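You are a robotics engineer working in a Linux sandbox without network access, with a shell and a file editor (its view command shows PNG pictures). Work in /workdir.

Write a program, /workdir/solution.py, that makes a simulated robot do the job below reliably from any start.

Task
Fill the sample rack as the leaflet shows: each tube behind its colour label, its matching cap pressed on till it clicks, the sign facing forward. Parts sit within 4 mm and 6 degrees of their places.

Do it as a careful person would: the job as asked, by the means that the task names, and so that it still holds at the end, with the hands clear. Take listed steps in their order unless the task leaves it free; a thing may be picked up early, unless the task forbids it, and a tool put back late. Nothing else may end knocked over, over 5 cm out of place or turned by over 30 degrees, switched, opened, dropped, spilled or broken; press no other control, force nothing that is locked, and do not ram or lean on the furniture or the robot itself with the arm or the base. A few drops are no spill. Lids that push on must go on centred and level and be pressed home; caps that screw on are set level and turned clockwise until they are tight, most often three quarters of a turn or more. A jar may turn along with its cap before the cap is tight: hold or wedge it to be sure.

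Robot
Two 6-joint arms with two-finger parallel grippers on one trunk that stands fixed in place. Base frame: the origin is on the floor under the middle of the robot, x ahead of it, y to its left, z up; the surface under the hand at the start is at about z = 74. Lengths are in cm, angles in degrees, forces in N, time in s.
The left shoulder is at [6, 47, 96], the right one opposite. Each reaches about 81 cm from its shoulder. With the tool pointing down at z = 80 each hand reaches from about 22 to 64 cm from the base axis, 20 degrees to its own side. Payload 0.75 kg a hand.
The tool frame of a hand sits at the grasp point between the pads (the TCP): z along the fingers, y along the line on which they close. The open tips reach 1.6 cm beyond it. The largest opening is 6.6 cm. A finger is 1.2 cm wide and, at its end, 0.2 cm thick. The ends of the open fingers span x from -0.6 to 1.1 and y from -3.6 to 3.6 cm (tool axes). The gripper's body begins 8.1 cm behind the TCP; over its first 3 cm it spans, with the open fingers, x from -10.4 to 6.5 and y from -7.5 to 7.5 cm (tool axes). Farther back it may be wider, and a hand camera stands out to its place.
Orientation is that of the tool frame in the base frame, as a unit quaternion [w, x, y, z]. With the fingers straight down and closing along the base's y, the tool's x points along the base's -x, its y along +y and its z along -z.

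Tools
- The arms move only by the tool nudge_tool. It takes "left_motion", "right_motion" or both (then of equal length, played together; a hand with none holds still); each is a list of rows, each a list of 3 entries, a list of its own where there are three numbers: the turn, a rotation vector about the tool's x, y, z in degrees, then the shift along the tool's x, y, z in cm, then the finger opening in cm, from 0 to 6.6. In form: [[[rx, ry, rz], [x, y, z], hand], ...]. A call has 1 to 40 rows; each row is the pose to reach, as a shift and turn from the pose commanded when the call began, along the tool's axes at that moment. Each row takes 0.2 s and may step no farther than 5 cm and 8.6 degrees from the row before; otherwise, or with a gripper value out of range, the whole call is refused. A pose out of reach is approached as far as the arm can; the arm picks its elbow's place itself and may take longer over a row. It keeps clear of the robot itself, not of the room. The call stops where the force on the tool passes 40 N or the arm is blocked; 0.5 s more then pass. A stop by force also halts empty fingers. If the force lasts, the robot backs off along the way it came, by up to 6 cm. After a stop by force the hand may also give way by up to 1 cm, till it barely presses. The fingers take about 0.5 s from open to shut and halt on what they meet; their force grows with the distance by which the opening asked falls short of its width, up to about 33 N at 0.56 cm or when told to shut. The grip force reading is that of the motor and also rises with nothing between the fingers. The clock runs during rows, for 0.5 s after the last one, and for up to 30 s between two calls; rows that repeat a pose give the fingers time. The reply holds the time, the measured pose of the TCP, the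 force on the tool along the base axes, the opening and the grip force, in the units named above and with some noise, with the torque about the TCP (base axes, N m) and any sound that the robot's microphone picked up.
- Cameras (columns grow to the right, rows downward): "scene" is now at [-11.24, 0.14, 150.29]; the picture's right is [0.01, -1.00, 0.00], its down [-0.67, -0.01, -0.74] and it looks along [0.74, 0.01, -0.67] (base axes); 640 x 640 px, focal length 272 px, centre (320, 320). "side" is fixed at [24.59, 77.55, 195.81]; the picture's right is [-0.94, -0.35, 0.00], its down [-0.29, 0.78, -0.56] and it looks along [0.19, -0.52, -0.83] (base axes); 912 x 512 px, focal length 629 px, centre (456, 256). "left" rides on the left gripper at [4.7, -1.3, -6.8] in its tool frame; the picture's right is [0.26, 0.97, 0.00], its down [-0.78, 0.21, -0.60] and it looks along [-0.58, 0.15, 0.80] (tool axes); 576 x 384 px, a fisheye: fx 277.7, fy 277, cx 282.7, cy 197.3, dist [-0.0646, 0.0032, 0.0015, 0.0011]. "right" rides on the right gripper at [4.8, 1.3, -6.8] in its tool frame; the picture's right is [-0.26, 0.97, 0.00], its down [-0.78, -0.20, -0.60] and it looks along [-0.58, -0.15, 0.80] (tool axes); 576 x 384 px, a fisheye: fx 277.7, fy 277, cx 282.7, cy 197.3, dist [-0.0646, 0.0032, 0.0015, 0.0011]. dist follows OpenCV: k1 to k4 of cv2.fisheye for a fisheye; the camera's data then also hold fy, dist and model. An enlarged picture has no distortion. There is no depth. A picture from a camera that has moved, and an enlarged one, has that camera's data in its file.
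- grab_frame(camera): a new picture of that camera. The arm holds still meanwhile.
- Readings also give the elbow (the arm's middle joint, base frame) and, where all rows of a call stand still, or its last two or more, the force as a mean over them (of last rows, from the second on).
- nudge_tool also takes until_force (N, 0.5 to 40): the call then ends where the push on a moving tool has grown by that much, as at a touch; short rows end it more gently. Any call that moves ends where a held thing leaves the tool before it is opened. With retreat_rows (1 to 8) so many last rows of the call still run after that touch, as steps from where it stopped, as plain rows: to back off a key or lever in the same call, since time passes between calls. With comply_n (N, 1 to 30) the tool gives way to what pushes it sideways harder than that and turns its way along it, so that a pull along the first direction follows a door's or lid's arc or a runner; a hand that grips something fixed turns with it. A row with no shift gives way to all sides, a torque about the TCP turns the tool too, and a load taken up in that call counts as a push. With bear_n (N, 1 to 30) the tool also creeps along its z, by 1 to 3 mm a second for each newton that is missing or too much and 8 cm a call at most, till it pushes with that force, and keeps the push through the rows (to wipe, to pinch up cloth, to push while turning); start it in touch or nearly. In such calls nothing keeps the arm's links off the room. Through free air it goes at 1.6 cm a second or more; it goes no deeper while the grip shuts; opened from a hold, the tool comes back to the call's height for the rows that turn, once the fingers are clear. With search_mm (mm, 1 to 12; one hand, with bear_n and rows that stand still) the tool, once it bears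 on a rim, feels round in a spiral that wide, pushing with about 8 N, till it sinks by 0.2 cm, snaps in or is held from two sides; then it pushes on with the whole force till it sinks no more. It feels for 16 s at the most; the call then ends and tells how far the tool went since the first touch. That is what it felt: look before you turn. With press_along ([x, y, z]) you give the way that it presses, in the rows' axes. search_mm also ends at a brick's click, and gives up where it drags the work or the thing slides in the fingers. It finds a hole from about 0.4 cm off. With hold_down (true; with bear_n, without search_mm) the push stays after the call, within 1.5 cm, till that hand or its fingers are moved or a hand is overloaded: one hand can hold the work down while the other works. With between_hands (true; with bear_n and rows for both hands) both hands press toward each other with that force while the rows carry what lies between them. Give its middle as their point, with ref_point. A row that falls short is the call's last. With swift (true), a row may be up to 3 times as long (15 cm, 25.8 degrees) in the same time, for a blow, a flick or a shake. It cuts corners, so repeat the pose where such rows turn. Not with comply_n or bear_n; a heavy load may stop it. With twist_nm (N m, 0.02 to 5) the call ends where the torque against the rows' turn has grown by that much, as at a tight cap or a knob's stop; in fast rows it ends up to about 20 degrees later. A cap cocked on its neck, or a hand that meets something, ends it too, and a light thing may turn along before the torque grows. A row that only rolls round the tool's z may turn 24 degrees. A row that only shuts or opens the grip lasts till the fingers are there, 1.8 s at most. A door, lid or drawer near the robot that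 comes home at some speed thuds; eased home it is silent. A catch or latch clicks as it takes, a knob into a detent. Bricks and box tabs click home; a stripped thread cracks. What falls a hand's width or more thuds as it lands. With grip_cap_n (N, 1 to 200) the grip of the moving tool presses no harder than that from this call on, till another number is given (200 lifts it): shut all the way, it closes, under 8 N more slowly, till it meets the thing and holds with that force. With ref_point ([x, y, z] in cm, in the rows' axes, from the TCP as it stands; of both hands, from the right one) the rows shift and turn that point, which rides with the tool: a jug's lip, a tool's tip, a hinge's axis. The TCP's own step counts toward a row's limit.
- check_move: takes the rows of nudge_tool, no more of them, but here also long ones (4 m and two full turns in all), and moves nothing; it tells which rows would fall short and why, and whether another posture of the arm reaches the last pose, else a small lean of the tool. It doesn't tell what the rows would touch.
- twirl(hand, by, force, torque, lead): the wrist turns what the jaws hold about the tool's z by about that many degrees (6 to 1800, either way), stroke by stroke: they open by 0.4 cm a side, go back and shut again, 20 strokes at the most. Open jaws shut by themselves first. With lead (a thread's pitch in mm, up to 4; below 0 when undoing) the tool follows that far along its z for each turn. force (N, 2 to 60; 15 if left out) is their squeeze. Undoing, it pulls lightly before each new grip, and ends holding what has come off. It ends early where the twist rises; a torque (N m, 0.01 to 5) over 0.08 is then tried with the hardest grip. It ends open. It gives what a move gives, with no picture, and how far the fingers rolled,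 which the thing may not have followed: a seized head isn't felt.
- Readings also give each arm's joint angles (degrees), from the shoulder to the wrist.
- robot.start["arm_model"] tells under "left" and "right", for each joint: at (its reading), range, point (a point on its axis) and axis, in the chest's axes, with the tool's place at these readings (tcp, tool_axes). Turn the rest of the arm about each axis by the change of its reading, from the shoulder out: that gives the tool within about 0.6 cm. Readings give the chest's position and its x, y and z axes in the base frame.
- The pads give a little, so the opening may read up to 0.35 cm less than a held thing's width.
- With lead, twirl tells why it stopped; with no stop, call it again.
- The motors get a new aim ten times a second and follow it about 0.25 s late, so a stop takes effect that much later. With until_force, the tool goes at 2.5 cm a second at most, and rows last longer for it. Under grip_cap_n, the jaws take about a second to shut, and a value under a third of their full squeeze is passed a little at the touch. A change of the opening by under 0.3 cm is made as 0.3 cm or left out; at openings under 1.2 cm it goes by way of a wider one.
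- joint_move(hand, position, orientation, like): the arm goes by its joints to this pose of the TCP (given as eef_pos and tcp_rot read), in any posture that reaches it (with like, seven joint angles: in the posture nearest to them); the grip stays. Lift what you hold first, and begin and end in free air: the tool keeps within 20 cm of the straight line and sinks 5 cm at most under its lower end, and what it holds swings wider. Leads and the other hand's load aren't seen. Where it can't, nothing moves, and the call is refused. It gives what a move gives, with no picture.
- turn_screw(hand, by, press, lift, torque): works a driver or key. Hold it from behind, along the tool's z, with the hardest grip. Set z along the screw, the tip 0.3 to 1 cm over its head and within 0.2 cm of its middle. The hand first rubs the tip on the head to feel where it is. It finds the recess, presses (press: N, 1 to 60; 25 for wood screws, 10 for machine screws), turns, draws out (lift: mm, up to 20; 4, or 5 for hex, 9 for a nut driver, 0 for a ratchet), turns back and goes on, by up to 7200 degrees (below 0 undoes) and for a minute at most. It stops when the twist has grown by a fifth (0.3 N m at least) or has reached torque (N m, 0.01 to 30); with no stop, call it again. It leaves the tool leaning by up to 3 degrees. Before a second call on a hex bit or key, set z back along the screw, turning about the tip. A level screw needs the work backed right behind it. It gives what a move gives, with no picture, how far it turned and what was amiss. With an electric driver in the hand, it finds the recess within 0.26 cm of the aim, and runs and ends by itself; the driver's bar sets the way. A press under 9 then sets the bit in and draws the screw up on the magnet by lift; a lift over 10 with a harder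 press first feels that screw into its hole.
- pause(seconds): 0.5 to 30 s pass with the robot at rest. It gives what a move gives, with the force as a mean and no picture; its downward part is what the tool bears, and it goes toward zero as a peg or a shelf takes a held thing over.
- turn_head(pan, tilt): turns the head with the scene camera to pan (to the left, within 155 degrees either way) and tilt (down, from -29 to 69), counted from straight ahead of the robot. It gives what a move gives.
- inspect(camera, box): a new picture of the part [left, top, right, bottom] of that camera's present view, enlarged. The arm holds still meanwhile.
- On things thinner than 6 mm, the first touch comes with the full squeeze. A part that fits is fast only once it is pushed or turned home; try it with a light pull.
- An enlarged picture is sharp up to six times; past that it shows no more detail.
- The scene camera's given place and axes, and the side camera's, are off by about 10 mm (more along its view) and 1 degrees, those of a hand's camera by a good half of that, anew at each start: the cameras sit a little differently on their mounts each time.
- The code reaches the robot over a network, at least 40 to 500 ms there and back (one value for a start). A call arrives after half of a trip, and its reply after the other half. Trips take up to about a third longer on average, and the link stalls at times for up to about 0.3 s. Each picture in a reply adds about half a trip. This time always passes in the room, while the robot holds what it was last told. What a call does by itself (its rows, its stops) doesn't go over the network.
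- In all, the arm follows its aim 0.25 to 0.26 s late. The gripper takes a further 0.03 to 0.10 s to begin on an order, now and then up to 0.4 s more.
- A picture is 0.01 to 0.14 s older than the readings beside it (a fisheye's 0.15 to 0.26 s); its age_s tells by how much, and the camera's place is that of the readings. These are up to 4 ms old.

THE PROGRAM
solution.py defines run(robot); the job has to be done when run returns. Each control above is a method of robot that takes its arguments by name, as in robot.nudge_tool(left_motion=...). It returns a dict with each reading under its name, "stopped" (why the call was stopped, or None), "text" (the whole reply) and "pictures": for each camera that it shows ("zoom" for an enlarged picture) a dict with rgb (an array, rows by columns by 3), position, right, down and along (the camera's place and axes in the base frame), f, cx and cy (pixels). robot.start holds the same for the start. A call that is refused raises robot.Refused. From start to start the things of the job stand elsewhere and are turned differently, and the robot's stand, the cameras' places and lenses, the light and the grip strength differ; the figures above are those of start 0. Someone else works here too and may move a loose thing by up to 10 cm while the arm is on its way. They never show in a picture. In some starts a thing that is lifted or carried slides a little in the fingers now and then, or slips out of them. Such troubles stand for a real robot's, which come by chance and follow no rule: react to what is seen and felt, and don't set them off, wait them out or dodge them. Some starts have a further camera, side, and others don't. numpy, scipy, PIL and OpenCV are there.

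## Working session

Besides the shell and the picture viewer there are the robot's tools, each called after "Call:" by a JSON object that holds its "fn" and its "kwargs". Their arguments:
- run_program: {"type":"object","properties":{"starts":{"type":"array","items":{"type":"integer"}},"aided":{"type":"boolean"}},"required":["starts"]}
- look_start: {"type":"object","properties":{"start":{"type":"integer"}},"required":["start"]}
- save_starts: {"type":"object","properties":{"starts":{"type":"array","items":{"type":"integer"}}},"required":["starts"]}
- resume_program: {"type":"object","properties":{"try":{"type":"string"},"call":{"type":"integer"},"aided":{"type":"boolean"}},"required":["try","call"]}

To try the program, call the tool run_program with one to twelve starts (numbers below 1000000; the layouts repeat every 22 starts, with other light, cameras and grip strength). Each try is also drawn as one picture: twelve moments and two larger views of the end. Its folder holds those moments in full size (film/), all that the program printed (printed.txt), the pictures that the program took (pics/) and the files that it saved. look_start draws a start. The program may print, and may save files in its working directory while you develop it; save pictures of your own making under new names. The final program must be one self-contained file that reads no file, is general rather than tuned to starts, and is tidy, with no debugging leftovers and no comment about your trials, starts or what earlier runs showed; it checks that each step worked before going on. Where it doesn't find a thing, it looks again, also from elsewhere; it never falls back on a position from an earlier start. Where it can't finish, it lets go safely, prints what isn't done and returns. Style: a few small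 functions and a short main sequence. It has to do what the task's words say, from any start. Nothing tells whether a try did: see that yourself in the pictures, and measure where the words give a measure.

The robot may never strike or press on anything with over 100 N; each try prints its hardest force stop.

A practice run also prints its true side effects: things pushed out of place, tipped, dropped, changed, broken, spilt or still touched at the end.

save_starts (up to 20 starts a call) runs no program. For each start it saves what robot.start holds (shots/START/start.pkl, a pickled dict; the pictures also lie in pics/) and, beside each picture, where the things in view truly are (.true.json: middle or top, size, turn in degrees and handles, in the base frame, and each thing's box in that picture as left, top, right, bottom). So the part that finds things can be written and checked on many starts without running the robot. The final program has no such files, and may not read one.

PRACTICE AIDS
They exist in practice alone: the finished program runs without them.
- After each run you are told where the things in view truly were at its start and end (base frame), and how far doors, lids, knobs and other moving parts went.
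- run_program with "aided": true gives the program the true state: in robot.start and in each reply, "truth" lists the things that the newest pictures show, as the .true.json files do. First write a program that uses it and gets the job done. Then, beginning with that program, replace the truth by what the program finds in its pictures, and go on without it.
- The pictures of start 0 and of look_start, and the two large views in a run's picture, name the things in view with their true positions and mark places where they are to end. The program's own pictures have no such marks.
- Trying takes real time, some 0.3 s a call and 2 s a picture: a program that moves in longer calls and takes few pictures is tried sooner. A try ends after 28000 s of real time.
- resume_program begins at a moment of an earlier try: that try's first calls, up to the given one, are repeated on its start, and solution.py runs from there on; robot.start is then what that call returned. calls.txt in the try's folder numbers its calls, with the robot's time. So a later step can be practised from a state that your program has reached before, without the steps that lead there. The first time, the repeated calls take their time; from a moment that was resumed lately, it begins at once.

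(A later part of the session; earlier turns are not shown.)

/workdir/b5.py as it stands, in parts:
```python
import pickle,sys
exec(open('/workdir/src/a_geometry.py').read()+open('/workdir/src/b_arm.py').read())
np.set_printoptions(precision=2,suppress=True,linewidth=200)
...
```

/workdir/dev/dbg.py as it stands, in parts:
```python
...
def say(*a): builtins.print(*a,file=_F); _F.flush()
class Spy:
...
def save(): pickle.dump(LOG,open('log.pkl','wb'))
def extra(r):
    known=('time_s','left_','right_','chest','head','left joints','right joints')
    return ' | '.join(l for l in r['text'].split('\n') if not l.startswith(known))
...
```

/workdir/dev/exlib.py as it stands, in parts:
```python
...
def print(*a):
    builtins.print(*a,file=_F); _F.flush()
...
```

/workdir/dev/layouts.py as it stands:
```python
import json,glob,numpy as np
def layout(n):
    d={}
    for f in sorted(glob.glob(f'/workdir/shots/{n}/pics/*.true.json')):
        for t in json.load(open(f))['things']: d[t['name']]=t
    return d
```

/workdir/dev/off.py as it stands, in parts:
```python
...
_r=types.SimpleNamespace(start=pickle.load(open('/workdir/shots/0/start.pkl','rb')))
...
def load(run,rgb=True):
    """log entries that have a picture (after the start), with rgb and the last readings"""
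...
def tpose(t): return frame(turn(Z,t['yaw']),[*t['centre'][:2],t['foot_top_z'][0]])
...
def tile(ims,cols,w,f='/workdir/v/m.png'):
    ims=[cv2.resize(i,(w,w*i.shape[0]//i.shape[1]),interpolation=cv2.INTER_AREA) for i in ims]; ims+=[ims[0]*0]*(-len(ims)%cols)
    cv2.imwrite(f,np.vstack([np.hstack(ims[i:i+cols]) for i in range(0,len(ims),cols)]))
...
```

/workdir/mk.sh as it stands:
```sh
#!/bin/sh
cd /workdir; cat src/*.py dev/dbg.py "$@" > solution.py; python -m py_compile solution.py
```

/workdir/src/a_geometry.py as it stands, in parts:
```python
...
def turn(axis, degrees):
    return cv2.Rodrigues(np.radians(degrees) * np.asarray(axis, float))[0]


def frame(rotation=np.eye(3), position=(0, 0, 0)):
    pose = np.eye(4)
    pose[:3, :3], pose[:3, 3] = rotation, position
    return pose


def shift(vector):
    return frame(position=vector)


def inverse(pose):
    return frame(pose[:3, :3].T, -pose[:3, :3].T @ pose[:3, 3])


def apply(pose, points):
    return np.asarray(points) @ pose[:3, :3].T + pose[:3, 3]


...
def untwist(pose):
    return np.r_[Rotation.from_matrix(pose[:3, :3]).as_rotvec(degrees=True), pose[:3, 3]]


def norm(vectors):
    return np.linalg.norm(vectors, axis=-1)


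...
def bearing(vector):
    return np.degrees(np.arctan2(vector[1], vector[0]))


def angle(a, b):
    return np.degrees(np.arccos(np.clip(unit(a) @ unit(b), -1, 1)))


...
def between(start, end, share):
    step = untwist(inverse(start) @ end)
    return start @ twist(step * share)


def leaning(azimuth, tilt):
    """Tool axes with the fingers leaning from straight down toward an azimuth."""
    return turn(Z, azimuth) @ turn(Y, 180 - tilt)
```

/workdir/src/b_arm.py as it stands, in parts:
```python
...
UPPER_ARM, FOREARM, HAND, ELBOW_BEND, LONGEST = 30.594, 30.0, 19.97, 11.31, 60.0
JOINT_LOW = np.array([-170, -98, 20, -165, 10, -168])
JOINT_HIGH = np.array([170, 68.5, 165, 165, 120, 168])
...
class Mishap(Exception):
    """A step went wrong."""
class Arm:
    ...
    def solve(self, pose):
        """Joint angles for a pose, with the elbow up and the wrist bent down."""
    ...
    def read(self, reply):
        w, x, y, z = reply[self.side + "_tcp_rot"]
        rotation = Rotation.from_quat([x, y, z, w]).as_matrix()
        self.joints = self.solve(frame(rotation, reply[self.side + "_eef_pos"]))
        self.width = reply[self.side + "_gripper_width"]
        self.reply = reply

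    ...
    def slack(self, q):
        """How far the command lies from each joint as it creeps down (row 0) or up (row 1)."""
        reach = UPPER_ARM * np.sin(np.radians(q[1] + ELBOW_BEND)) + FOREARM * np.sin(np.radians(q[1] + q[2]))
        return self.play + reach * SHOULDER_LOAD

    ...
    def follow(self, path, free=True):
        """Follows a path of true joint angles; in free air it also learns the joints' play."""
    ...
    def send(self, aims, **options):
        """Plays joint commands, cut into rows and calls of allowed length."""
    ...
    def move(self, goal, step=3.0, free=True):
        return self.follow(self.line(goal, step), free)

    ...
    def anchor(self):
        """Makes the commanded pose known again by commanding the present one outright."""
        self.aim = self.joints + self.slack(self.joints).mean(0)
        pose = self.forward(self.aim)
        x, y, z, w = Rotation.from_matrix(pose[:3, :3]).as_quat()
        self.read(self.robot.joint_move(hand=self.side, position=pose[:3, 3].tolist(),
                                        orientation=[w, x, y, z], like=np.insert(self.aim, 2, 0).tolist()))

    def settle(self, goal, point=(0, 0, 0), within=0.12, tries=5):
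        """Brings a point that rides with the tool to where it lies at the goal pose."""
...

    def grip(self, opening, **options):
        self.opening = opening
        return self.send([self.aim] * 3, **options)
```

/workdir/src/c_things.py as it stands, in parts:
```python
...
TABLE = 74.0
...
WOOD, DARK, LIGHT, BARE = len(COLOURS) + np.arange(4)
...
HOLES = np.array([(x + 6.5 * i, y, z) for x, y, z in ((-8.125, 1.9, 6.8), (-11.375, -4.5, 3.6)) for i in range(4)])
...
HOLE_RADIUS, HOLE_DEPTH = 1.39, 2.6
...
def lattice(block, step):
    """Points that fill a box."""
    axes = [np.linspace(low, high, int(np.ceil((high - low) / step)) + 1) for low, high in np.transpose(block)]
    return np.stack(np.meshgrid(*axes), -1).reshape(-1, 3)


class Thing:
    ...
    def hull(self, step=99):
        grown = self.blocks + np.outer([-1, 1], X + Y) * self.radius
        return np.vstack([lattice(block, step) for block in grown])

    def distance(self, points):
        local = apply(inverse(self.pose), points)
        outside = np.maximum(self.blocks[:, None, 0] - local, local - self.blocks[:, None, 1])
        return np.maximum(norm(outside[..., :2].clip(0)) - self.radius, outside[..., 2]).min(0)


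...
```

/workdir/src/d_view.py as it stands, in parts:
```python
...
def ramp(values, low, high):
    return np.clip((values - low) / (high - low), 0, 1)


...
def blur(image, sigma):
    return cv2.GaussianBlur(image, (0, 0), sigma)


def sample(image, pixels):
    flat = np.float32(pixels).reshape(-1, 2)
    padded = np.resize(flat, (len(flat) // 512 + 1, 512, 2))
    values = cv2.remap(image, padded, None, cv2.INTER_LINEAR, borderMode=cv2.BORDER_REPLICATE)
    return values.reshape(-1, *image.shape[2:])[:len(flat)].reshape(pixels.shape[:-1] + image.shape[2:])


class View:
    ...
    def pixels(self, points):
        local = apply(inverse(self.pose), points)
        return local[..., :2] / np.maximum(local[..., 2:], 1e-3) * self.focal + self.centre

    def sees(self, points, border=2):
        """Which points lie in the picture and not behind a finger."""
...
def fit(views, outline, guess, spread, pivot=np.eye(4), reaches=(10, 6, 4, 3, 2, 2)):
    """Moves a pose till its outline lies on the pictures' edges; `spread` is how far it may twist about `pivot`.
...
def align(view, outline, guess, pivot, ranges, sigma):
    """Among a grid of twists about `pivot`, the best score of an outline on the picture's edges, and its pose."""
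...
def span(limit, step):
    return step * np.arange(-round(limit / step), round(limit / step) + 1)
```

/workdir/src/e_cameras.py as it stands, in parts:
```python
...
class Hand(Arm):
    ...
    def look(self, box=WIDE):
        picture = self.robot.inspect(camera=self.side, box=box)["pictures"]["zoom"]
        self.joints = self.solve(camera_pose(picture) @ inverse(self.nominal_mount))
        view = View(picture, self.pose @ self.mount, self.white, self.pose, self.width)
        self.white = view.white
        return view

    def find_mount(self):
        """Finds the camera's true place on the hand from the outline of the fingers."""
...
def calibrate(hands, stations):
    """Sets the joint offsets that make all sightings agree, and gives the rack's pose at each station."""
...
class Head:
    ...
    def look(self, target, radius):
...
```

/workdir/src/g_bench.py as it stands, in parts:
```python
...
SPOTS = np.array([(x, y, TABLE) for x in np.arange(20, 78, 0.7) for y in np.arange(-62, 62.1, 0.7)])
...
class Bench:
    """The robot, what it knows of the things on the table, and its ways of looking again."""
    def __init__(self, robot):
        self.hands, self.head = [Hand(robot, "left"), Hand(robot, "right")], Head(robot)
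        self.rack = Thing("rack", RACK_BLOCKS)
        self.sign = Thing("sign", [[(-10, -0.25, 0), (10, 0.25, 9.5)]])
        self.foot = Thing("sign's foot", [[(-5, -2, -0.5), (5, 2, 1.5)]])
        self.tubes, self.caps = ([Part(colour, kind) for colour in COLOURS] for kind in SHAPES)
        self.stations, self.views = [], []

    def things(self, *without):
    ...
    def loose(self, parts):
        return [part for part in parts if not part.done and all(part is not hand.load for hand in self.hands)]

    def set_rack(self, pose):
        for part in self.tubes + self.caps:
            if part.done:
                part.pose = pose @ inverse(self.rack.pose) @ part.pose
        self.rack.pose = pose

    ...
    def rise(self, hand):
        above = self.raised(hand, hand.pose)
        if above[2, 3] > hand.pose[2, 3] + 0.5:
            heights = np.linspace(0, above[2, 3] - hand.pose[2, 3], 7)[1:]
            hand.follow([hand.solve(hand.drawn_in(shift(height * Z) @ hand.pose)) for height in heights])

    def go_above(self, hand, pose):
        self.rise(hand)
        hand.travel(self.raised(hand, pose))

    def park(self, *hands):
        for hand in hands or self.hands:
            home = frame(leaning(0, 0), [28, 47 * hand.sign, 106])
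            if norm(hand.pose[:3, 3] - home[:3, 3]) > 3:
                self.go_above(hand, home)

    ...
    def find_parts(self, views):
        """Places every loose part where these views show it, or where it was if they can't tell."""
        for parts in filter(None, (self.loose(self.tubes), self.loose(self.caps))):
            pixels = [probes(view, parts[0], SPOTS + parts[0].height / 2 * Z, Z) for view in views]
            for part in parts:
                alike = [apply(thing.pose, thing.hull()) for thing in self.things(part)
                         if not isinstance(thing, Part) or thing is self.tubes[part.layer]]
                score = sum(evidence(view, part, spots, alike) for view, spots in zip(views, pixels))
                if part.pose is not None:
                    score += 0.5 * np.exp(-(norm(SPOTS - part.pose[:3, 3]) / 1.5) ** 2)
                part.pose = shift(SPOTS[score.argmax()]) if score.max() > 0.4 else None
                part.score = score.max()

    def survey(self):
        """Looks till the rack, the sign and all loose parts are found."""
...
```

```bash
cd /workdir && python - <<'E'
s=open('src/b_arm.py').read()
s=s.replace('''    def grip(self, opening''','''    def push(self, goal, rows=2):
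        """Against a load: adds to the command what the tool still lacks of a goal."""
        aim = self.aim + self.solve(goal) - self.offset - self.joints
        return self.send([*np.linspace(self.aim, aim, rows + 1)[1:], aim])

    def relax(self):
        return self.send([self.joints + self.slack(self.joints).mean(0)] * 2)

    def grip(self, opening''')
open('src/b_arm.py','w').write(s)
s=open('src/g_bench.py').read()
s=s.replace('''                alike = [apply(thing.pose, thing.hull()) for thing in self.things(part)
                         if not isinstance(thing, Part) or thing is self.tubes[part.layer]]''','''                alike = [apply(thing.pose, thing.hull()) for thing in self.things(part)
                         if thing in (self.rack, self.foot, self.tubes[part.layer])]''')
s=s.replace('''        self.stations, self.views = [], []
''','''        self.stations, self.views, self.keep_free = [], [], np.empty((0, 3))
''')
open('src/g_bench.py','w').write(s)
E
cat > src/h_plan.py <<'E'


# ---------------------------------------------------------------- choosing how to take things

GRIPS = {"tube": (8.0, (0.2, 0, 0.3)), "cap": (1.0, (0.3, 0, 0.95))}
OPEN, RELEASE, ROOM = 5.4, 4.4, 0.8
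TILTS = {22: 0, 30: 0.3, 14: 0.4, 38: 0.8, 46: 1.5, 4: 1.5}


def strain(hand, poses, opening, things):
    """What speaks against working at these poses: near joint limits, a twisted wrist, little room."""
    margin = min(hand.margin(pose) for pose in poses)
    if margin < 4:
        return np.inf
    points = np.vstack([apply(pose, hand.points(opening)) for pose in poses])
    room = min([thing.distance(points).min() for thing in things] + [9])
    if room < ROOM or points[:, 2].min() < TABLE + 0.1:
        return np.inf
    twisted = norm(hand.solve(poses[0])[[3, 5]] / [60, 90])
    return twisted ** 2 + (max(28 - margin, 0) / 12) ** 2 + max(2.4 - room, 0) ** 2


def best_turn(hand, place, hold, opening, things):
    """The least strain with which a part that is held so can stand at a place, and the tool's pose for it."""
    poses = [place @ frame(turn(Z, spin)) @ inverse(hold) for spin in range(0, 360, 10)]
    strains = [strain(hand, [pose, shift(6 * Z) @ pose], opening, things) for pose in poses]
    return min(strains), poses[np.argmin(strains)]


def hold_for(part, tilt):
    """A part's pose in the tool frame when the fingers take it at this tilt to its axis."""
    height, point = GRIPS[part.kind]
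    return shift(point) @ inverse(frame(leaning(0, tilt), height * Z))


def choose_grasp(bench, part, places, things):
    """The hand and the tool's pose with which to take a part to that hand's place, or None."""
    best, choice = np.inf, None
    for (tilt, cost), (hand, place) in itertools.product(TILTS.items(), zip(bench.hands, places)):
        if cost < best:
            hold = hold_for(part, tilt)
            taking, grasp = best_turn(hand, part.pose, hold, OPEN, things)
            if cost + taking < best:
                total = cost + taking + best_turn(hand, place, hold, RELEASE, things)[0]
                if total < best:
                    best, choice = total, (hand, grasp)
    return choice


def free_place(bench, hand, part):
    """A bare place on the hand's side of the table, far from everything else."""
    spots = SPOTS[(abs(SPOTS[:, 0] - 42) < 13) & (abs(hand.sign * SPOTS[:, 1] - 37) < 15)]
    spots = spots[norm((spots - hand.shoulder)[:, :2]) > 29]
    room = np.min([thing.distance(spots + Z) for thing in bench.things(part)], 0)
    for point in bench.keep_free:
        room = np.minimum(room, norm((spots - point)[:, :2]) - 1)
    bare = np.max([sample(blur(view.layers[BARE], 8), view.pixels(spots)) * view.sees(spots) for view in bench.views], 0)
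    return shift(spots[np.argmax(np.minimum(room, 12) + 10 * bare - 0.05 * norm(spots - [38, 30 * hand.sign, TABLE]))])
E
cat > src/i_parts.py <<'E'


# ---------------------------------------------------------------- tubes and caps

def locate(view, part):
    """Sets a part's place on the table from a close view."""
    level = frame(part.pose[:3, :3].T)
    guess = align(view, part.outline, part.pose, level, [0, 0, 0, span(1.5, 0.25), span(1.5, 0.25), 0], 3)[1]
    pose, support, _ = fit([view], part.outline, guess, [0, 0, 0, 1, 1, 0], level)
    trace('locate', part, pose, support)
    if support < 0.4:
        raise Mishap(f"the {part.name} is not where it was")
    part.pose = pose


def check_hold(hand):
    """Measures anew how a part sits in the fingers."""
    part, view = hand.load, hand.look()
    if abs(hand.width - 2 * part.radius + 0.15) > 0.3:
        raise Mishap(f"the {part.name} is not in the fingers")
    pose, support, _ = fit([view], part.outline, hand.pose @ hand.hold, [0.3, 5, 0, 0.5, 0.03, 0.5], inverse(hand.hold))
    trace('hold', hand, pose, support)
    return view


def pick(bench, hand, part, grasp):
    aside = shift(-part.pose[:3, 3]) @ grasp
    hand.opening = OPEN
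    bench.go_above(hand, grasp)
    view, expected = hand.look(), part.pose
    bench.find_parts([view])
    if part.pose is None or norm(part.pose[:3, 3] - expected[:3, 3]) > 2.5:
        raise Mishap(f"the {part.name} has been moved")
    for height in (3.5, 0):
        locate(view, part)
        grasp = shift(part.pose[:3, 3]) @ aside
        hand.move(shift(height * Z) @ grasp, 1.5)
        view = hand.look() if height else None
    hand.settle(grasp)
    hand.grip(0)
    hand.load = part
    locate(hand.look(), part)
    hand.hold = inverse(hand.pose) @ part.pose
    check_hold(hand)
    bench.rise(hand)


def release(bench, hand):
    part = hand.load
    hand.relax()
    part.pose = shift((hand.pose @ hand.hold)[:3, 3])
    hand.grip(RELEASE)
    hand.load = None
    bench.rise(hand)


def carry(bench, hand, place, height, things):
    """Brings the held part to a height above a place; gives the tool's pose at the place and a view from above."""
    cost, pose = best_turn(hand, place, hand.hold, RELEASE, things)
    if cost == np.inf:
        raise Mishap(f"there is no room to set the {hand.load.name} down")
    bench.go_above(hand, pose)
    hand.move(shift(height * Z) @ pose)
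    return pose, check_hold(hand)


def set_down(bench, hand):
    part, place = hand.load, free_place(bench, hand, hand.load)
    pose, _ = carry(bench, hand, place, 3, bench.things())
    hand.move(shift(0.5 * Z) @ pose, 1.5)
    hand.settle(shift(0.5 * Z) @ pose, hand.hold[:3, 3], within=0.25)
    hand.move(shift(-0.25 * Z) @ pose, 0.25, free=False)
    release(bench, hand)
    part.pose[2, 3] = TABLE


def take(bench, part, places=None, depth=0):
    """Picks a part up so that it can be set at one of two places, one for each hand; first makes room for that."""
    things = bench.things(part, bench.tubes[part.layer] if bench.tubes[part.layer].done else None)
    choice = choose_grasp(bench, part, places or [free_place(bench, hand, part) for hand in bench.hands], things)
    if choice:
        bench.park(*[hand for hand in bench.hands if hand is not choice[0]])
        pick(bench, choice[0], part, choice[1])
        return choice[0]
    others = bench.loose([other for other in bench.tubes + bench.caps if other is not part])
    if depth > 3 or not (places or others):
        raise Mishap(f"the {part.name} is out of reach")
    blocker = part if places else min(others, key=lambda other: other.distance(apply(part.pose, part.hull(2))).min() - other.height)
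    set_down(bench, take(bench, blocker, None, depth + 1))
    return take(bench, part, places, depth + 1)


def tilt_in(hand, seat, side, depth):
    """Hooks the held part's edge in (side -1) or over (side 1) a rim, rights it, and gives how deep it then went."""
    lean = -hand.sign * np.array([12, 12, 12, 0, 0])
    aside = -hand.sign * side * np.array([0.45, 0.45, -0.5, -0.5, 0])
    heights = np.array([0.9, -0.4, -0.5, -0.7, -depth])
    keys = [seat @ frame(turn(X, -a), [0, y, z]) for a, y, z in zip(lean, aside, heights)]
    tool = inverse(hand.hold)
    hand.move(shift(1.5 * Z) @ keys[0] @ tool)
    hand.move(keys[0] @ tool, 1)
    hand.settle(keys[0] @ tool, hand.hold[:3, 3])
    trace('hover', hand, seat)
    path = []
    for start, end in zip(keys, keys[1:]):
        count = int(max(norm((end - start)[:3, 3]) / 0.25, angle(start[:3, 2], end[:3, 2]) / 2)) + 1
        path += [hand.solve(between(start, end, (i + 1) / count) @ tool) for i in range(count)]
    hand.follow(path, free=False)
    trace('in', hand, seat)
    return seat[2, 3] - (hand.pose @ hand.hold)[2, 3]


def find_seat(bench, hand, part, rim):
    """Carries a part over a point of the rack, and gives that point's pose as seen from there, x away from the hand."""
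    things = bench.things(bench.tubes[part.layer])
    _, view = carry(bench, hand, shift(apply(bench.rack.pose, rim) - HOLE_DEPTH * Z * (part.kind == "tube")), 7, things)
    rack, support, _ = fit([view], rack_outline, bench.rack.pose, [0.5, 0.5, 2, 1, 1, 0.3], reaches=(16, 10, 6, 4, 3, 2))
    trace('rack', rack, support)
    if support < 0.4:
        raise Mishap("the rack is not where it was")
    hand.hold = hand.hold @ frame(turn(Z, bearing(hand.hold[2, :3])))
    return frame(turn(Z, bearing((hand.pose @ hand.hold)[:3, 0])), apply(rack, rim))


def place_tube(bench, tube, hole):
    bottom = hole - HOLE_DEPTH * Z
    hand = take(bench, tube, [shift(apply(bench.rack.pose, bottom))] * 2)
    for _ in range(3):
        seat = find_seat(bench, hand, tube, hole)
        if tilt_in(hand, seat, -1, HOLE_DEPTH) > HOLE_DEPTH - 0.7:
            release(bench, hand)
            tube.pose, tube.done = shift(apply(bench.rack.pose, bottom)), True
            return
    raise Mishap(f"the {tube.name} does not go into its hole")


def press_home(hand, seat):
    """Presses the held cap straight down till it snaps."""
    goal = frame(seat[:3, :3], [*(hand.pose @ hand.hold)[:2, 3], seat[2, 3] - 1.4]) @ inverse(hand.hold)
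    for _ in range(10):
        reply = hand.push(goal)
        trace('press', hand, seat)
        if "snap" in reply["text"] or reply["stopped"]:
            break
    return "snap" in reply["text"]


def place_cap(bench, cap, hole):
    rim = hole + (bench.tubes[0].height - HOLE_DEPTH) * Z
    hand = take(bench, cap, [shift(apply(bench.rack.pose, rim - 1.1 * Z))] * 2)
    for _ in range(3):
        seat = find_seat(bench, hand, cap, rim)
        if tilt_in(hand, seat, 1, 1.1) > 0.45 and press_home(hand, seat):
            release(bench, hand)
            cap.pose, cap.done = shift(apply(bench.rack.pose, rim - 1.1 * Z)), True
            return
    raise Mishap(f"the {cap.name} does not snap on")
E
cat > src/j_rack.py <<'E'


# ---------------------------------------------------------------- bringing the rack within reach of both arms

RACK_GOAL = frame(turn(Z, -90), [35.5, -1.5, TABLE])
FRICTION_CENTRE, GYRATION = 1.5j, 15.0
PIN = np.array([0.3, 0, -0.1])
FENCE = np.array([(x, y, TABLE) for x in (19, 70, 74, 78) for y in span(40, 4)])


def flat(points):
    """Points of the table's plane as complex numbers."""
    return points[..., 0] + 1j * points[..., 1]


def dragged(centre, heading, hole, way, length):
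    """The rack's centre and heading after a finger in one of its holes has gone a length along a way."""
    lever = heading * (hole - FRICTION_CENTRE)
    before = np.angle(lever / way)
    after = 2 * np.arctan(np.tan(before / 2) * np.exp(-abs(lever) * length / (GYRATION ** 2 + abs(lever) ** 2)))
    turned = heading * np.exp(1j * (after - before))
    return centre + heading * hole + way * length - turned * hole, turned


def gaps(centre, heading, points):
    local = (flat(points) - centre[..., None]) / heading[..., None]
    return np.maximum(abs(local.real) - 15, abs(local.imag) - 7.3)


def astray(centre, heading):
    return abs(centre - flat(RACK_GOAL[:3, 3])) + 20 * abs(np.angle(heading / flat(RACK_GOAL[:3, 0])))


def plan_strokes(bench, usable):
    """A beam search for few strokes that take the rack to its goal: each is a hand, a hole and the rack's poses.

    `usable` tells for each hand and hole whether the first stroke may use it.
    """
    holes, ways, lengths = flat(HOLES)[:, None, None], np.exp(1j * np.radians(range(0, 360, 15)))[:, None], np.r_[0:4, 4:21:2]
    centres, headings, plans, costs = flat(bench.rack.pose[None, :3, 3]), flat(bench.rack.pose[None, :3, 0]), [[]], np.zeros(1)
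    fence = np.vstack([FENCE, apply(bench.sign.pose, bench.sign.hull(2.5))[::2], apply(bench.foot.pose, bench.foot.hull())])
    least = np.minimum(gaps(centres, headings, fence)[0] - 0.7, 3)
    parts = np.array([part.pose[:3, 3] for part in bench.tubes + bench.caps if not part.done] + [np.zeros(3)])
    moved = gaps(flat(RACK_GOAL[None, :3, 3]), flat(RACK_GOAL[None, :3, 0]), parts) < 6
    for _ in range(7):
        centre, heading = dragged(centres[:, None, None, None], headings[:, None, None, None], holes, ways, lengths)
        toward = flat(np.array([hand.shoulder for hand in bench.hands]))[:, None, None, None, None] - centre - heading * holes
        facing = ramp(abs(np.angle(toward / heading * 1j, deg=True)), 120, 70)
        allowed = (abs(toward) < 54 + 10 * facing) & (gaps(centre, heading, fence) > least).all(-1) & usable[:, None, :, None, None]
        swept = np.logical_or.accumulate(gaps(centre, heading, parts) < 5, 3) | moved[:, None, None, None]
        cost = costs[:, None, None, None] + 3 + 0.05 * lengths + 1.5 * swept.sum(-1) - 1.5 * moved.sum(-1)[:, None, None, None]
        rank = np.where(np.logical_and.accumulate(allowed, -1) & (lengths > 0), cost + astray(centre, heading) + 0.01 * abs(toward), np.inf)
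        order = np.argsort(rank, None)[:min(np.isfinite(rank).sum(), 4000)]
        if not len(order):
            break
        chosen = np.unravel_index(order, rank.shape)
        cells = np.round(centre[chosen[1:]] / 3) + 100 * np.round(np.angle(heading[chosen[1:]]) * 6)
        chosen = tuple(index[np.sort(np.unique(cells, return_index=True)[1])[:24]] for index in chosen)
        plans = [plans[b] + [(h, k, [frame(turn(Z, np.angle(t, deg=True)), [c.real, c.imag, TABLE])
                                     for c, t in zip(centre[b, k, w, :n + 1], heading[b, k, w, :n + 1])])]
                 for h, b, k, w, n in zip(*chosen)]
        centres, headings, costs, moved = centre[chosen[1:]], heading[chosen[1:]], cost[chosen[1:]], swept[chosen[1:]]
        usable = np.tile([not tube.done for tube in bench.tubes], (2, 1))
        if astray(centres, headings).min() < 1.5:
            return plans[np.argmax(astray(centres, headings) < 1.5)]
    return plans[0]


def choose_stroke(bench):
    """The hand, the tool's pose in the rack's frame and the rack's poses for the next stroke."""
    usable = np.tile([not tube.done for tube in bench.tubes], (2, 1))
    fixed = [thing for thing in bench.things(bench.rack) if thing not in bench.loose(bench.tubes + bench.caps)]
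    while strokes := plan_strokes(bench, usable):
        index, hole, poses = strokes[0]
        hand, pins = bench.hands[index], []
        for tilt, spin in itertools.product((0, 8, 16, 24), range(0, 360, 15)):
            pin = frame(leaning(spin, tilt), HOLES[hole]) @ shift(-PIN)
            cost = strain(hand, [poses[0] @ pin, poses[-1] @ pin], 0, fixed) + (tilt / 24) ** 2
            if cost < np.inf:
                points = apply(poses[0] @ pin, hand.points(0))
                room = bench.rack.distance(points[norm(points - apply(poses[0], HOLES[hole])) > 3]).min()
                pins += [(cost + max(1.5 - room, 0), pin)] * int(room > 0.4)
        if pins:
            bench.keep_free = np.vstack([apply(pose, lattice([(-15, -7.3, 0), (15, 7.3, 0)], 5)) for *_, way in strokes for pose in way[::2]])
            return hand, min(pins, key=lambda pair: pair[0])[1], poses
        usable[index, hole] = False
    raise Mishap("the rack cannot be drawn within reach")


def drag(bench, hand, pin, poses):
    """Sets the shut fingers into a hole and draws the rack through some poses."""
    bench.park(*[other for other in bench.hands if other is not hand])
    hand.opening = 0
    bench.go_above(hand, poses[0] @ pin)
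    hand.move(shift(5 * Z) @ poses[0] @ pin)
    rack, support, _ = fit([hand.look()], rack_outline, poses[0], [0.5, 0.5, 2, 1, 1, 0.3], reaches=(16, 10, 6, 4, 3, 2))
    trace('rack', rack, support)
    if support < 0.4:
        raise Mishap("the rack is not where it was")
    path = [shift(apply(rack @ pin, PIN) - apply(poses[0] @ pin, PIN)) @ pose @ pin for pose in poses]
    hand.move(shift(2.2 * Z) @ path[0], 1)
    hand.settle(shift(2.2 * Z) @ path[0], within=0.2)
    hand.move(path[0], 0.5, free=False)
    lack = hand.pose[2, 3] - path[0][2, 3]
    trace('pin', hand, path[0])
    if lack > 0.8:
        raise Mishap("the fingers missed the rack's hole")
    for pose in path[1:] + path[-1:]:
        if hand.push(shift(max(lack, 0) * Z) @ pose)["stopped"]:
            break
        trace('pin', hand, pose)
    hand.relax()
    bench.set_rack(poses[-1])
    bench.rise(hand)


def stroke(bench):
    """Sets aside a part that is in the rack's way, or else draws the rack one stroke toward its goal."""
    hand, pin, poses = choose_stroke(bench)
    sweep = np.vstack([apply(pose, bench.rack.hull(2)) for pose in poses])
    bulk = np.vstack([apply(pose @ pin, hand.points(0)) for pose in poses])
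    for part in bench.loose(bench.tubes + bench.caps):
        room = part.distance(sweep).min()
        if room < min(3.5, bench.rack.distance(apply(part.pose, part.hull())).min() - 0.5) or part.distance(bulk).min() < 2:
            return set_down(bench, take(bench, part))
    drag(bench, hand, pin, poses)


def rack_in_place(bench):
    return astray(flat(bench.rack.pose[:3, 3]), flat(bench.rack.pose[:3, 0])) < 3
E
cat >> dev/off.py <<'E'
def trace(*a): pass
class FakeRobot:
    start=_r.start
    def turn_head(s,**k): pass
    def grab_frame(s,**k): return {'pictures':{'scene':None}}
def fake_bench(n):
    b=Bench(FakeRobot()); d=layout(n); b.rack.pose=tpose(d['sample rack']); b.sign.pose=b.foot.pose=tpose(d['header sign'])
    for p in b.tubes+b.caps:
        c,k=p.name.split(); t=d.get(f'{c} button tube' if k=='tube' else f'{c} tube cap')
        p.pose=shift([*t['centre'][:2],74]) if t else shift([33,50*(1 if c=='orange' else -1),74])
    b.views=[types.SimpleNamespace(layers={BARE:np.ones((9,9),np.float32)},pixels=lambda p:p[:,:2]*0,sees=lambda p:1)]
    return b
E
cat > p6.py <<'E'
exec(open('dev/off.py').read())
rng=np.random.default_rng(0)
def pick(bench,hand,part,grasp): hand.load=part; hand.hold=inverse(grasp)@part.pose; O.append(f"{part.name[:3]}{part.kind[0]}{hand.side[0]}{angle(grasp[:3,2],-Z):.0f}")
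def set_down(bench,hand): p=hand.load; p.pose=free_place(bench,hand,p); hand.load=None; O[-1]+='>aside'
def drag(bench,hand,pin,poses):
    global GYRATION
    hole=flat(apply(pin,PIN)); a,b=flat(apply(poses[0]@pin,PIN)),flat(apply(poses[-1]@pin,PIN))
    GYRATION=G; c,h=dragged(flat(poses[0][:3,3]),flat(poses[0][:3,0]),hole,(b-a)/abs(b-a),abs(b-a)+rng.normal(0,.4)); GYRATION=15
    bench.set_rack(frame(turn(Z,np.angle(h,deg=True)),[c.real,c.imag,74])); O.append(f"[{hand.side[0]}{angle(pin[:3,2],-Z):.0f} {abs(b-a):.0f}cm {c.real:.0f},{c.imag:.0f},{np.angle(h,deg=True):.0f}]")
Bench.park=lambda *a:None
for n in map(int,sys.argv[1:]):
    b=fake_bench(n); O=[]; G=rng.uniform(12,18); t=time.time()
    try:
        for i in range(25):
            if rack_in_place(b): break
            stroke(b)
        O.append('\n   ')
        for row in (slice(0,4),slice(4,8)):
            for parts,dz in ((b.tubes,-2.6),(b.caps,5.8)):
                for p,hole in zip(parts[row],HOLES[row]):
                    P=shift(apply(b.rack.pose,hole+dz*Z)); h=take(b,p,[P]*2); h.load=None; p.pose=P; p.done=True
    except Mishap as e: O.append('FAIL '+str(e))
    print(n,f'{time.time()-t:.0f}s',' '.join(O),flush=True)
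E
(python p6.py 0 1 2 3 4 5 6 7 8 9 10 > /tmp/a & python p6.py 11 12 13 14 15 16 17 18 19 20 21 > /tmp/b; wait) 2>&1 | tail; cat /tmp/a /tmp/b
```

```text
0 10s oratl14>aside blutl4>aside yelcl14>aside [l24 14cm 49,12,-93] grecr14>aside blacr4>aside [l16 18cm 36,-1,-90] 
    gretl22 pintr14 oratl22 purtr22 grecr22 pincl14 oracl22 purcr22 blatl14 redtr22 blutl14 yeltr22 blacr22 redcl14 blucr14 yelcl22
1 0s FAIL the rack cannot be drawn within reach
2 11s purtr22>aside redtr14>aside grecr14>aside pincl14>aside yelcl4>aside [l16 16cm 44,7,-79] [l24 12cm 36,-1,-88] 
    gretl14 pintr22 oratl22 purtr14 grecr22 pincl22 oracl22 purcr22 blatl14 redtr14 blutl14 yeltr30 blacr22 redcl4 blucr14 yelcl22
3 9s redtr14>aside redcl4>aside yelcl22>aside [r24 20cm 43,-5,-106] [l8 10cm 37,-2,-93] 
    gretl22 pintr14 oratl30 purtr22 grecr22 pincl22 oracl22 purcr14 blatl14 redtr14 blutl22 yeltr14 blacr22 redcl4 blucr14 yelcl22
4 0s FAIL the rack cannot be drawn within reach
5 9s oratl14>aside grecr14>aside [r24 14cm 49,-14,-97] yelcl14>aside [r16 18cm 37,-2,-87] 
    gretl14 pintr22 oratl22 purtr22 grecr22 pincl22 oracl22 purcr4 blatl14 redtr22 blutl22 yeltr22 blacr22 redcl4 blucr22 yelcl22
6 10s purtr14>aside redtr14>aside blacr14>aside yelcl4>aside [r24 20cm 42,-12,-84] [l24 12cm 36,-2,-90] 
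    gretl22 pintr14 oratl22 purtr14 grecr22 pincl14 oracl22 purcr22 blatl22 redtr14 blutl22 yeltr22 blacr22 redcl14 blucr14 yelcl22
7 8s yelcl4>aside [r24 12cm 42,-0,-98] [l16 8cm 35,-2,-88] 
    gretl14 pintr22 oratl22 purtr14 grecr22 pincl14 oracl22 purcr22 blatl14 redtr30 blutl22 yeltr14 blacr22 redcl4 blucr14 yelcl22
8 9s oratl14>aside grecr4>aside yelcl22>aside [r24 18cm 44,-2,-117] pincl14>aside [l16 14cm 37,-1,-86] 
    gretl22 pintr14 oratl22 purtr22 grecr22 pincl14 oracl22 purcr22 blatl22 redtr22 blutl22 yeltr14 blacr22 redcl14 blucr22 yelcl22
9 9s oratl14>aside grecr14>aside yelcl4>aside [l24 16cm 41,-1,-77] [r8 8cm 35,-2,-88] 
    gretl22 pintr22 oratl22 purtr22 grecr22 pincl22 oracl22 purcr22 blatl14 redtr22 blutl22 yeltr22 blacr22 redcl4 blucr22 yelcl22
10 9s oratl14>aside redtr14>aside [l24 16cm 45,10,-83] blacr14>aside [r16 14cm 36,-0,-88] 
    gretl22 pintr22 oratl22 purtr22 grecr46 pincl14 oracl22 purcr22 blatl14 redtr14 blutl14 yeltr22 blacr22 redcl14 blucr14 yelcl22
11 9s grecr4>aside blacr4>aside yelcl4>aside [r24 18cm 38,-2,-96] [l8 4cm 35,-1,-89] 
    gretl14 pintr14 oratl22 purtr14 grecr22 pincl4 oracl22 purcr22 blatl22 redtr22 blutl14 yeltr22 blacr22 redcl4 blucr22 yelcl22
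12 9s oratl22>aside redtr14>aside pincl14>aside yelcl22>aside [r24 16cm 46,-6,-116] [l16 16cm 37,-1,-84] [r8 3cm 35,-2,-92] 
    gretl22 pintr14 oratl22 purtr22 grecr22 pincl14 oracl22 purcr14 blatl14 redtr14 blutl30 yeltr22 blacr22 redcl14 blucr14 yelcl22
13 10s [l16 14cm 40,-2,175] [l16 8cm 39,5,-177] [r16 20cm 45,-7,-146] yelcl4>aside [l24 20cm 37,5,-117] [r8 10cm 40,-1,-103] [l8 8cm 35,-2,-90] 
    gretl22 pintr14 oratl22 purtr14 grecr22 pincl14 oracl22 purcr22 blatl22 redtr22 blutl30 yeltr22 blacr22 redcl4 blucr14 yelcl22
14 9s oratl14>aside purtr14>aside grecr14>aside [l24 14cm 45,-3,-85] [r16 10cm 35,-1,-91] 
    gretl14 pintr22 oratl22 purtr14 grecr22 pincl14 oracl22 purcr22 blatl14 redtr22 blutl22 yeltr22 blacr22 redcl4 blucr14 yelcl22
15 10s purtr14>aside redtr22>aside grecr14>aside [l24 18cm 41,4,-92] blacr14>aside [l16 8cm 35,-2,-90] 
    gretl14 pintr22 oratl22 purtr14 grecr22 pincl22 oracl22 purcr22 blatl4 redtr14 blutl22 yeltr22 blacr22 redcl14 blucr14 yelcl22
16 12s oratl14>aside blutl14>aside yelcl30>aside [r16 18cm 47,2,-36] grecr4>aside [r16 16cm 40,-8,-63] [r8 12cm 34,-4,-90] 
    gretl14 pintr22 oratl22 purtr22 grecr14 pincl14 oracl22 purcr22 blatl14 redtr22 blutl14 yeltr22 blacr14 redcl22 blucr22 yelcl22
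17 9s grecr4>aside yelcl14>aside [r16 18cm 41,-11,-93] pincl14>aside [r16 10cm 36,-2,-90] 
    gretl22 pintr22 oratl22 purtr22 grecr22 pincl14 oracl22 purcr22 blatl22 redtr22 blutl38 yeltr22 blacr22 redcl4 blucr22 yelcl22
18 12s gretl22>aside oratr22>aside redtr14>aside blutl14>aside redcl22>aside yelcl14>aside [r24 20cm 45,-7,-90] pincl4>aside [l24 10cm 36,-1,-89] 
    gretl14 pintr14 oratr14 purtr22 grecr22 pincl22 oracl22 purcr22 blatl22 redtr14 blutl14 yeltr22 blacr22 redcl14 blucr14 yelcl22
19 10s redtr14>aside grecr14>aside yelcl4>aside [r24 16cm 38,-2,-93] [l8 3cm 35,-1,-90] 
    gretl22 pintr14 oratl38 purtr22 grecr22 blutl14>aside pincl22>aside pincl14 oracl22 purcr22 blatl22 redtr14 blutl22 yeltr14 blacr22 redcl4 blucr14 yelcl22
20 12s oratl14>aside yelcl22>aside [r24 14cm 44,4,-10] purtr14>aside grecr4>aside blacr4>aside [r24 16cm 38,-8,-32] [r24 18cm 44,2,-62] [r16 16cm 34,-0,-88] 
    gretl14 pintr22 oratl14 purtr14 grecr22 pincl22 oracl22 purcr22 blatl14 redtr22 blutl14 yeltr22 blacr22 redcl14 blucr22 yelcl22
21 9s oratl14>aside purtr14>aside blacr4>aside [l24 16cm 42,5,-86] grecr22>aside [r16 10cm 35,-2,-89] 
    gretl14 pintr22 oratl22 purtr14 grecr22 pincl14 oracl22 purcr22 blatl14 redtr30 blutl14 yeltr22 blacr22 redcl14 blucr14 yelcl22
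```

```bash
cd /workdir && python - <<'E'
s=open('src/j_rack.py').read()
a=s.index('def plan_strokes'); b=s.index('def drag(')
s=s[:a]+'''def rack_at(centre, heading):
    return frame(turn(Z, np.angle(heading, deg=True)), [centre.real, centre.imag, TABLE])


def pins_for(bench, hole):
    """The tool's poses, in the rack's frame, with shut fingers in a hole and the rest of the hand clear."""
    pins, points = [], bench.hands[0].points(0)
    filled = [bench.rack] + [part for part in bench.tubes + bench.caps if part.done]
    for tilt, spin in itertools.product((0, 8, 16, 24), range(0, 360, 15)):
        pin = frame(leaning(spin, tilt), hole) @ shift(-PIN)
        bulk = apply(bench.rack.pose @ pin, points[points[:, 2] < -1.6])
        pins += [pin] * int(min(thing.distance(bulk).min() for thing in filled) > 0.6)
    return np.array(pins).reshape(-1, 4, 4)


def plan_strokes(bench, pins):
    """A beam search for few strokes that take the rack to its goal: each is a hand, a hole and the rack's poses."""
    compass, lengths = np.exp(1j * np.radians(range(0, 360, 15))), np.r_[0:4, 4:21:2]
    leans = np.array([(flat(-HAND * choice[:, :3, 2])[:, None] / compass).real.max(0, initial=-99) for choice in pins])
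    holes, shoulders = flat(HOLES)[:, None, None], flat(np.array([hand.shoulder for hand in bench.hands]))
    fence = np.vstack([FENCE, apply(bench.sign.pose, bench.sign.hull(2.5))[::2], apply(bench.foot.pose, bench.foot.hull())])
    parts = np.array([part.pose[:3, 3] for part in bench.tubes + bench.caps if not part.done]).reshape(-1, 3)
    centres, headings = flat(bench.rack.pose[None, :3, 3]), flat(bench.rack.pose[None, :3, 0])
    least = np.minimum(gaps(centres, headings, fence)[0] - 0.7, 3)
    plans, costs, moved = [[]], np.zeros(1), gaps(flat(RACK_GOAL[None, :3, 3]), flat(RACK_GOAL[None, :3, 0]), parts) < 6
    for count in range(1, 8):
        centre, heading = dragged(centres[:, None, None, None], headings[:, None, None, None], holes, compass[:, None], lengths)
        toward = (shoulders[:, None, None, None, None] - centre) / heading - holes
        reach = abs(toward) - leans[np.arange(8)[:, None, None], np.int32(np.round(np.angle(toward, deg=True) / 15))]
        allowed = np.logical_and.accumulate((reach < 58) & (gaps(centre, heading, fence) > least).all(-1), -1)
        swept = np.logical_or.accumulate(gaps(centre, heading, parts) < 5, 3) | moved[:, None, None, None]
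        cost = costs[:, None, None, None] + 0.05 * lengths + 0.5 * np.maximum.accumulate(reach - 54, -1).clip(0)
        rank = np.where(allowed & (lengths > 0), cost + 1.5 * swept.sum(-1) + astray(centre, heading), np.inf)
        order = np.unravel_index(np.argsort(rank, None)[:min(np.isfinite(rank).sum(), 4000)], rank.shape)
        cells = np.round(centre[order[1:]] / 3) + 100 * np.round(np.angle(heading[order[1:]]) * 6)
        best = tuple(index[np.sort(np.unique(cells, return_index=True)[1])[:24]] for index in order)
        plans = [plans[b] + [(h, k, list(map(rack_at, centre[b, k, w, :n + 1], heading[b, k, w, :n + 1])))]
                 for h, b, k, w, n in zip(*best)]
        centres, headings, costs, moved = centre[best[1:]], heading[best[1:]], cost[best], swept[best[1:]]
        if not plans or astray(centres, headings).min() < 1.5:
            break
    return plans and plans[np.argmax(astray(centres, headings) < 1.5)]


def choose_stroke(bench):
    """The hand, the tool's pose in the rack's frame and the rack's poses for the next stroke."""
    pins = [pins_for(bench, hole) for hole in HOLES]
    while strokes := plan_strokes(bench, pins):
        index, hole, poses = strokes[0]
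        hand, covered = bench.hands[index], lattice([(-15, -7.3, 0), (15, 7.3, 0)], 5)
        bench.keep_free = np.vstack([apply(pose, covered) for *_, way in strokes for pose in way[::2]])
        for end in range(len(poses), 1, -1):
            costs = [strain(hand, [poses[0] @ pin, poses[end - 1] @ pin], 0, [bench.sign]) + (angle(pin[:3, 2], -Z) / 20) ** 2
                     for pin in pins[hole]]
            if min(costs) < np.inf:
                return hand, pins[hole][np.argmin(costs)], poses[:end]
        pins[hole] = pins[hole][:0]
    raise Mishap("the rack cannot be drawn within reach")


'''+s[b:]
s=s.replace('PIN = np.array([0.3, 0, -0.1])','PIN = np.array([0.4, 0, -0.05])')
open('src/j_rack.py','w').write(s)
s=open('src/b_arm.py').read()
s=s.replace('[-170, -98, 20, -165, 10, -168]','[-170, -98, 20, -165, 5, -168]')
open('src/b_arm.py','w').write(s)
E
sed -i 's/^        O.append(.\\n   .)/        if n not in (1,4): raise Mishap("-")\n&/' p6.py
(python p6.py 0 1 2 3 4 5 6 7 8 9 10 > /tmp/a & python p6.py 11 12 13 14 15 16 17 18 19 20 21 > /tmp/b; wait) 2>&1 | tail; cat /tmp/a /tmp/b | sed 's/>aside//g; s/FAIL -//'
```

```text
0 4s oratl14 blutl14 yelcl14 [l24 14cm 49,12,-93] grecr14 blacr14 [l16 18cm 36,-1,-90] 
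1 12s [r24 6cm 59,8,-7] oratl14 pincl22 yelcl4 [l8 20cm 45,15,-41] grecr14 [l24 16cm 39,8,-79] [r16 10cm 36,-1,-93] 
    gretl14 pintr22 oratl22 purtr22 grecr22 pincl4 oracl22 purcr14 blatl22 redtr22 blutl22 yeltr22 blacr30 redcl14 blucr4 yelcl22
2 4s purtr22 redtr14 grecr14 pincl4 yelcl14 [l16 18cm 41,6,-93] [r8 6cm 38,1,-92] [r8 3cm 36,-1,-90] 
3 3s redtr14 yelcl22 [r16 18cm 47,-7,-119] redcl14 [l16 18cm 35,-2,-94] 
4 15s oratl14 blutl14 yelcl22 [l24 18cm 44,14,2] purtr14 grecr14 [l24 18cm 39,-1,-23] [l0 20cm 46,9,-65] blucr4 [r16 18cm 34,-1,-88] 
    gretl22 pintr22 oratl22 purtr14 grecr22 pincl14 oracl22 purcr14 blatl14 redtr30 blutl14 yeltr22 blacr30 redcl4 blucr14 yelcl22
5 2s oratl14 grecr14 [r24 14cm 48,-14,-97] yelcl14 [r16 18cm 36,-2,-87] 
6 4s purtr14 redtr14 blacr14 yelcl4 [r16 20cm 41,-12,-85] [r8 12cm 36,-1,-89] 
7 1s yelcl14 [l24 14cm 42,1,-86] [r8 6cm 37,-2,-89] 
8 3s oratl14 grecr4 yelcl22 [r24 18cm 45,-2,-112] pincl14 [l8 14cm 36,-1,-89] 
9 3s oratl14 grecr14 yelcl4 [l16 16cm 41,-1,-71] [r8 10cm 36,-2,-93] 
10 2s oratl14 redtr14 [l24 16cm 45,9,-87] blacr14 [l24 14cm 36,-1,-91] 
11 3s grecr14 blacr4 yelcl14 [r24 18cm 38,-2,-96] [l8 4cm 35,-1,-89] 
12 3s oratl14 redtr14 pincl14 yelcl22 [r16 12cm 49,-6,-104] [r24 16cm 35,-1,-87] 
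13 3s [l8 16cm 39,-6,-178] [l24 12cm 40,5,-169] [r24 18cm 46,-5,-139] yelcl4 [l24 14cm 40,4,-119] [l8 16cm 32,-4,-92] [r0 4cm 34,-2,-90] 
14 2s oratl14 purtr14 grecr14 [l24 14cm 45,-2,-77] [r16 10cm 37,-2,-93] 
15 3s purtr14 redtr22 grecr14 [l24 18cm 42,4,-92] blacr14 [l16 8cm 36,-1,-91] 
16 5s oratl14 grecr4 yelcl30 blutl14 [r16 20cm 46,4,-32] [r16 18cm 37,-8,-59] [l8 12cm 40,-1,-81] [r8 6cm 35,-2,-91] 
17 3s grecr14 yelcl14 [r16 18cm 41,-11,-93] pincl14 [r16 10cm 36,-2,-90] 
18 6s gretl22 oratr22 redtr14 blutl14 redcl22 yelcl14 [r24 20cm 45,-7,-90] pincl14 [r16 10cm 38,1,-91] [r8 3cm 36,-1,-90] 
19 2s redtr14 yelcl14 [r24 12cm 42,-2,-92] [r16 6cm 36,-2,-90] 
20 6s oratl14 yelcl22 [r16 16cm 43,6,-18] purtr14 blacr4 [r24 14cm 39,-4,-38] blutl14 [l8 14cm 44,4,-63] [r16 14cm 36,-2,-88] 
21 3s oratl14 purtr14 blacr14 [l24 16cm 43,6,-87] grecr22 [r8 10cm 36,-2,-90] 
```

```bash
cd /workdir && cat > src/z_main.py <<'E'


# ---------------------------------------------------------------- the job

def recover(bench):
    """Sets down what is still held, and lifts the hands clear."""
    for hand in bench.hands:
        if hand.load:
            hand.relax()
            try:
                if hand.width > 1:
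                    bench.rise(hand)
                    set_down(bench, hand)
            except Mishap as trouble:
                print(trouble)
            hand.grip(RELEASE)
            hand.load = None
        bench.rise(hand)


def insist(bench, step, *arguments):
    """Does a step; after a mishap it looks at everything again and starts that step anew."""
    for _ in range(6):
        try:
            trace('step', step, arguments)
            return step(bench, *arguments)
        except Mishap as trouble:
            print(trouble)
            recover(bench)
    raise Mishap("gave up after repeated mishaps")


def bring_rack(bench):
    for _ in range(40):
        bench.survey()
        trace('survey', bench)
        if rack_in_place(bench):
            return
        stroke(bench)
    raise Mishap("the rack does not come within reach")


def prepare(bench):
    for hand in bench.hands:
        hand.anchor()
    bench.park()
    for hand in bench.hands:
        hand.find_mount()
    bench.calibrate(8)


def fill(bench, part, hole):
    bring_rack(bench)
    (place_tube if part.kind == "tube" else place_cap)(bench, part, hole)


def run(robot):
    bench = Bench(robot)
    try:
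        insist(bench, prepare)
        insist(bench, bring_rack)
        insist(bench, Bench.calibrate, 6)
        for row in (range(4), range(4, 8)):
            for parts in (bench.tubes, bench.caps):
                for index in row:
                    insist(bench, fill, parts[index], HOLES[index])
        bench.survey()
    except Mishap as trouble:
        print("Not finished:", trouble)
E
cat > dev/tr.py <<'E'
ROBOT=None
def print(*a): say('!!',f'#{ROBOT.n}',*a); builtins.print(*a) if 'Not' in str(a[0]) else None
def tname(p):
    if p.name=='sign': return 'header sign'
    c,k=p.name.split(); return f'{c} button tube' if k=='tube' else f'{c} tube cap'
def tpose(t): return frame(turn(Z,t['yaw']),[*t['centre'][:2],t['foot_top_z'][0]])
def f2(v): return '['+' '.join(f'{x:.2f}' for x in np.ravel(v))+']'
def true_rel(hand,seat):
    """the held part's true foot relative to the true hole, in the seat's axes"""
    T=ROBOT.truth; t=T.get(tname(hand.load))
    if not t: return ''
    H=apply(tpose(T['sample rack']),HOLES[hand.load.layer]+(6.9*Z if hand.load.kind=='cap' else 0))
    c=np.array(t['centre']); foot=c-(hand.pose@hand.hold)[:3,2]*hand.load.height/2
    return 'true '+f2(seat[:3,:3].T@(foot-H))+f" tilt {t.get('tilt')}"
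def trace(tag,*a):
    R=ROBOT; head=f'#{R.n} {tag}'; T=R.truth
    if tag=='step': say(f'#{R.n} ==',a[0].__name__,*[x.name for x in a[1] if hasattr(x,'name')])
    elif tag=='survey':
        b=a[0]; K=tpose(T['sample rack']) if 'sample rack' in T else b.rack.pose; bad=[]
        for p in b.tubes+b.caps:
            t=T.get(tname(p))
            if t and (norm(p.pose[:2,3]-t['centre'][:2])>2 or (t.get('tilt') or 0)>5): bad.append(f"{p.name} {f2(p.pose[:3,3])} true {t['centre']} tilt {t.get('tilt')}")
        say(head,len(b.views),'rack',f2(b.rack.pose[:2,3]),f'{bearing(b.rack.pose[:3,0]):.1f}','true',f2(K[:2,3]),f'{bearing(K[:3,0]):.0f}',*bad)
    elif tag=='locate':
        p,pose,s=a; t=T.get(tname(p)); LOG[-1]['note']=('locate',p.name,pose)
        say(head,p.name,f2(pose[:2,3]),'moved',f2(pose[:2,3]-p.pose[:2,3]),f'sup {s:.2f}','vs true '+f2(pose[:2,3]-t['centre'][:2]) if t else '')
    elif tag=='hold':
        h,pose,s=a[:3]; LOG[-1]['note']=('hold',h.load.name,h.hold,pose); t=T.get(tname(h.load)); P=h.pose@h.hold; d=untwist(inverse(h.pose)@pose@inverse(h.hold))
        say(head,h.side[0],h.load.name,f'tilt {angle(h.hold[:3,2],-Z):.0f} w {h.width}','fit',f2(d[[1,3,5]]),f'sup {s:.2f}','true-mine '+f2(h.pose[:3,:3].T@(t['centre']-apply(P,h.load.height/2*Z)))+f" tilt {t.get('tilt')} vs {angle(P[:3,2],Z):.0f}" if t else '')
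    elif tag=='rack': LOG[-1]['note']=('rack',a[0]); say(head,f2(a[0][:3,3]),f'yaw {bearing(a[0][:3,0]):.1f} lean {angle(a[0][:3,2],Z):.1f} sup {a[1]:.2f}')
    elif tag in('hover','in','press'):
        h,seat=a; P=inverse(seat)@h.pose@h.hold
        say(head,f2(P[:3,3]),f'lean {angle(P[:3,2],Z):.0f}',true_rel(h,seat),h.reply[h.side+'_ft_force'],(h.reply['stopped'] or '')[:70],extra(h.reply)[:60])
    elif tag=='pin':
        h,goal=a; t=T.get('sample rack',{}); say(head,h.side[0],f'tilt {angle(goal[:3,2],-Z):.0f}',f2(h.pose[:3,3]-goal[:3,3]),h.reply[h.side+'_ft_force'],t.get('centre'),t.get('yaw'),t.get('tilt'),(h.reply['stopped'] or '')[:70])
    else: say(head,*[f2(x) if isinstance(x,np.ndarray) else x for x in a])
_run=run
def run(robot):
    global ROBOT
    ROBOT=Spy(robot)
    try: _run(ROBOT)
    except Exception: say(traceback.format_exc()); builtins.print('CRASH')
    save()
E
./mk.sh dev/tr.py
```

```text
(no output)
```

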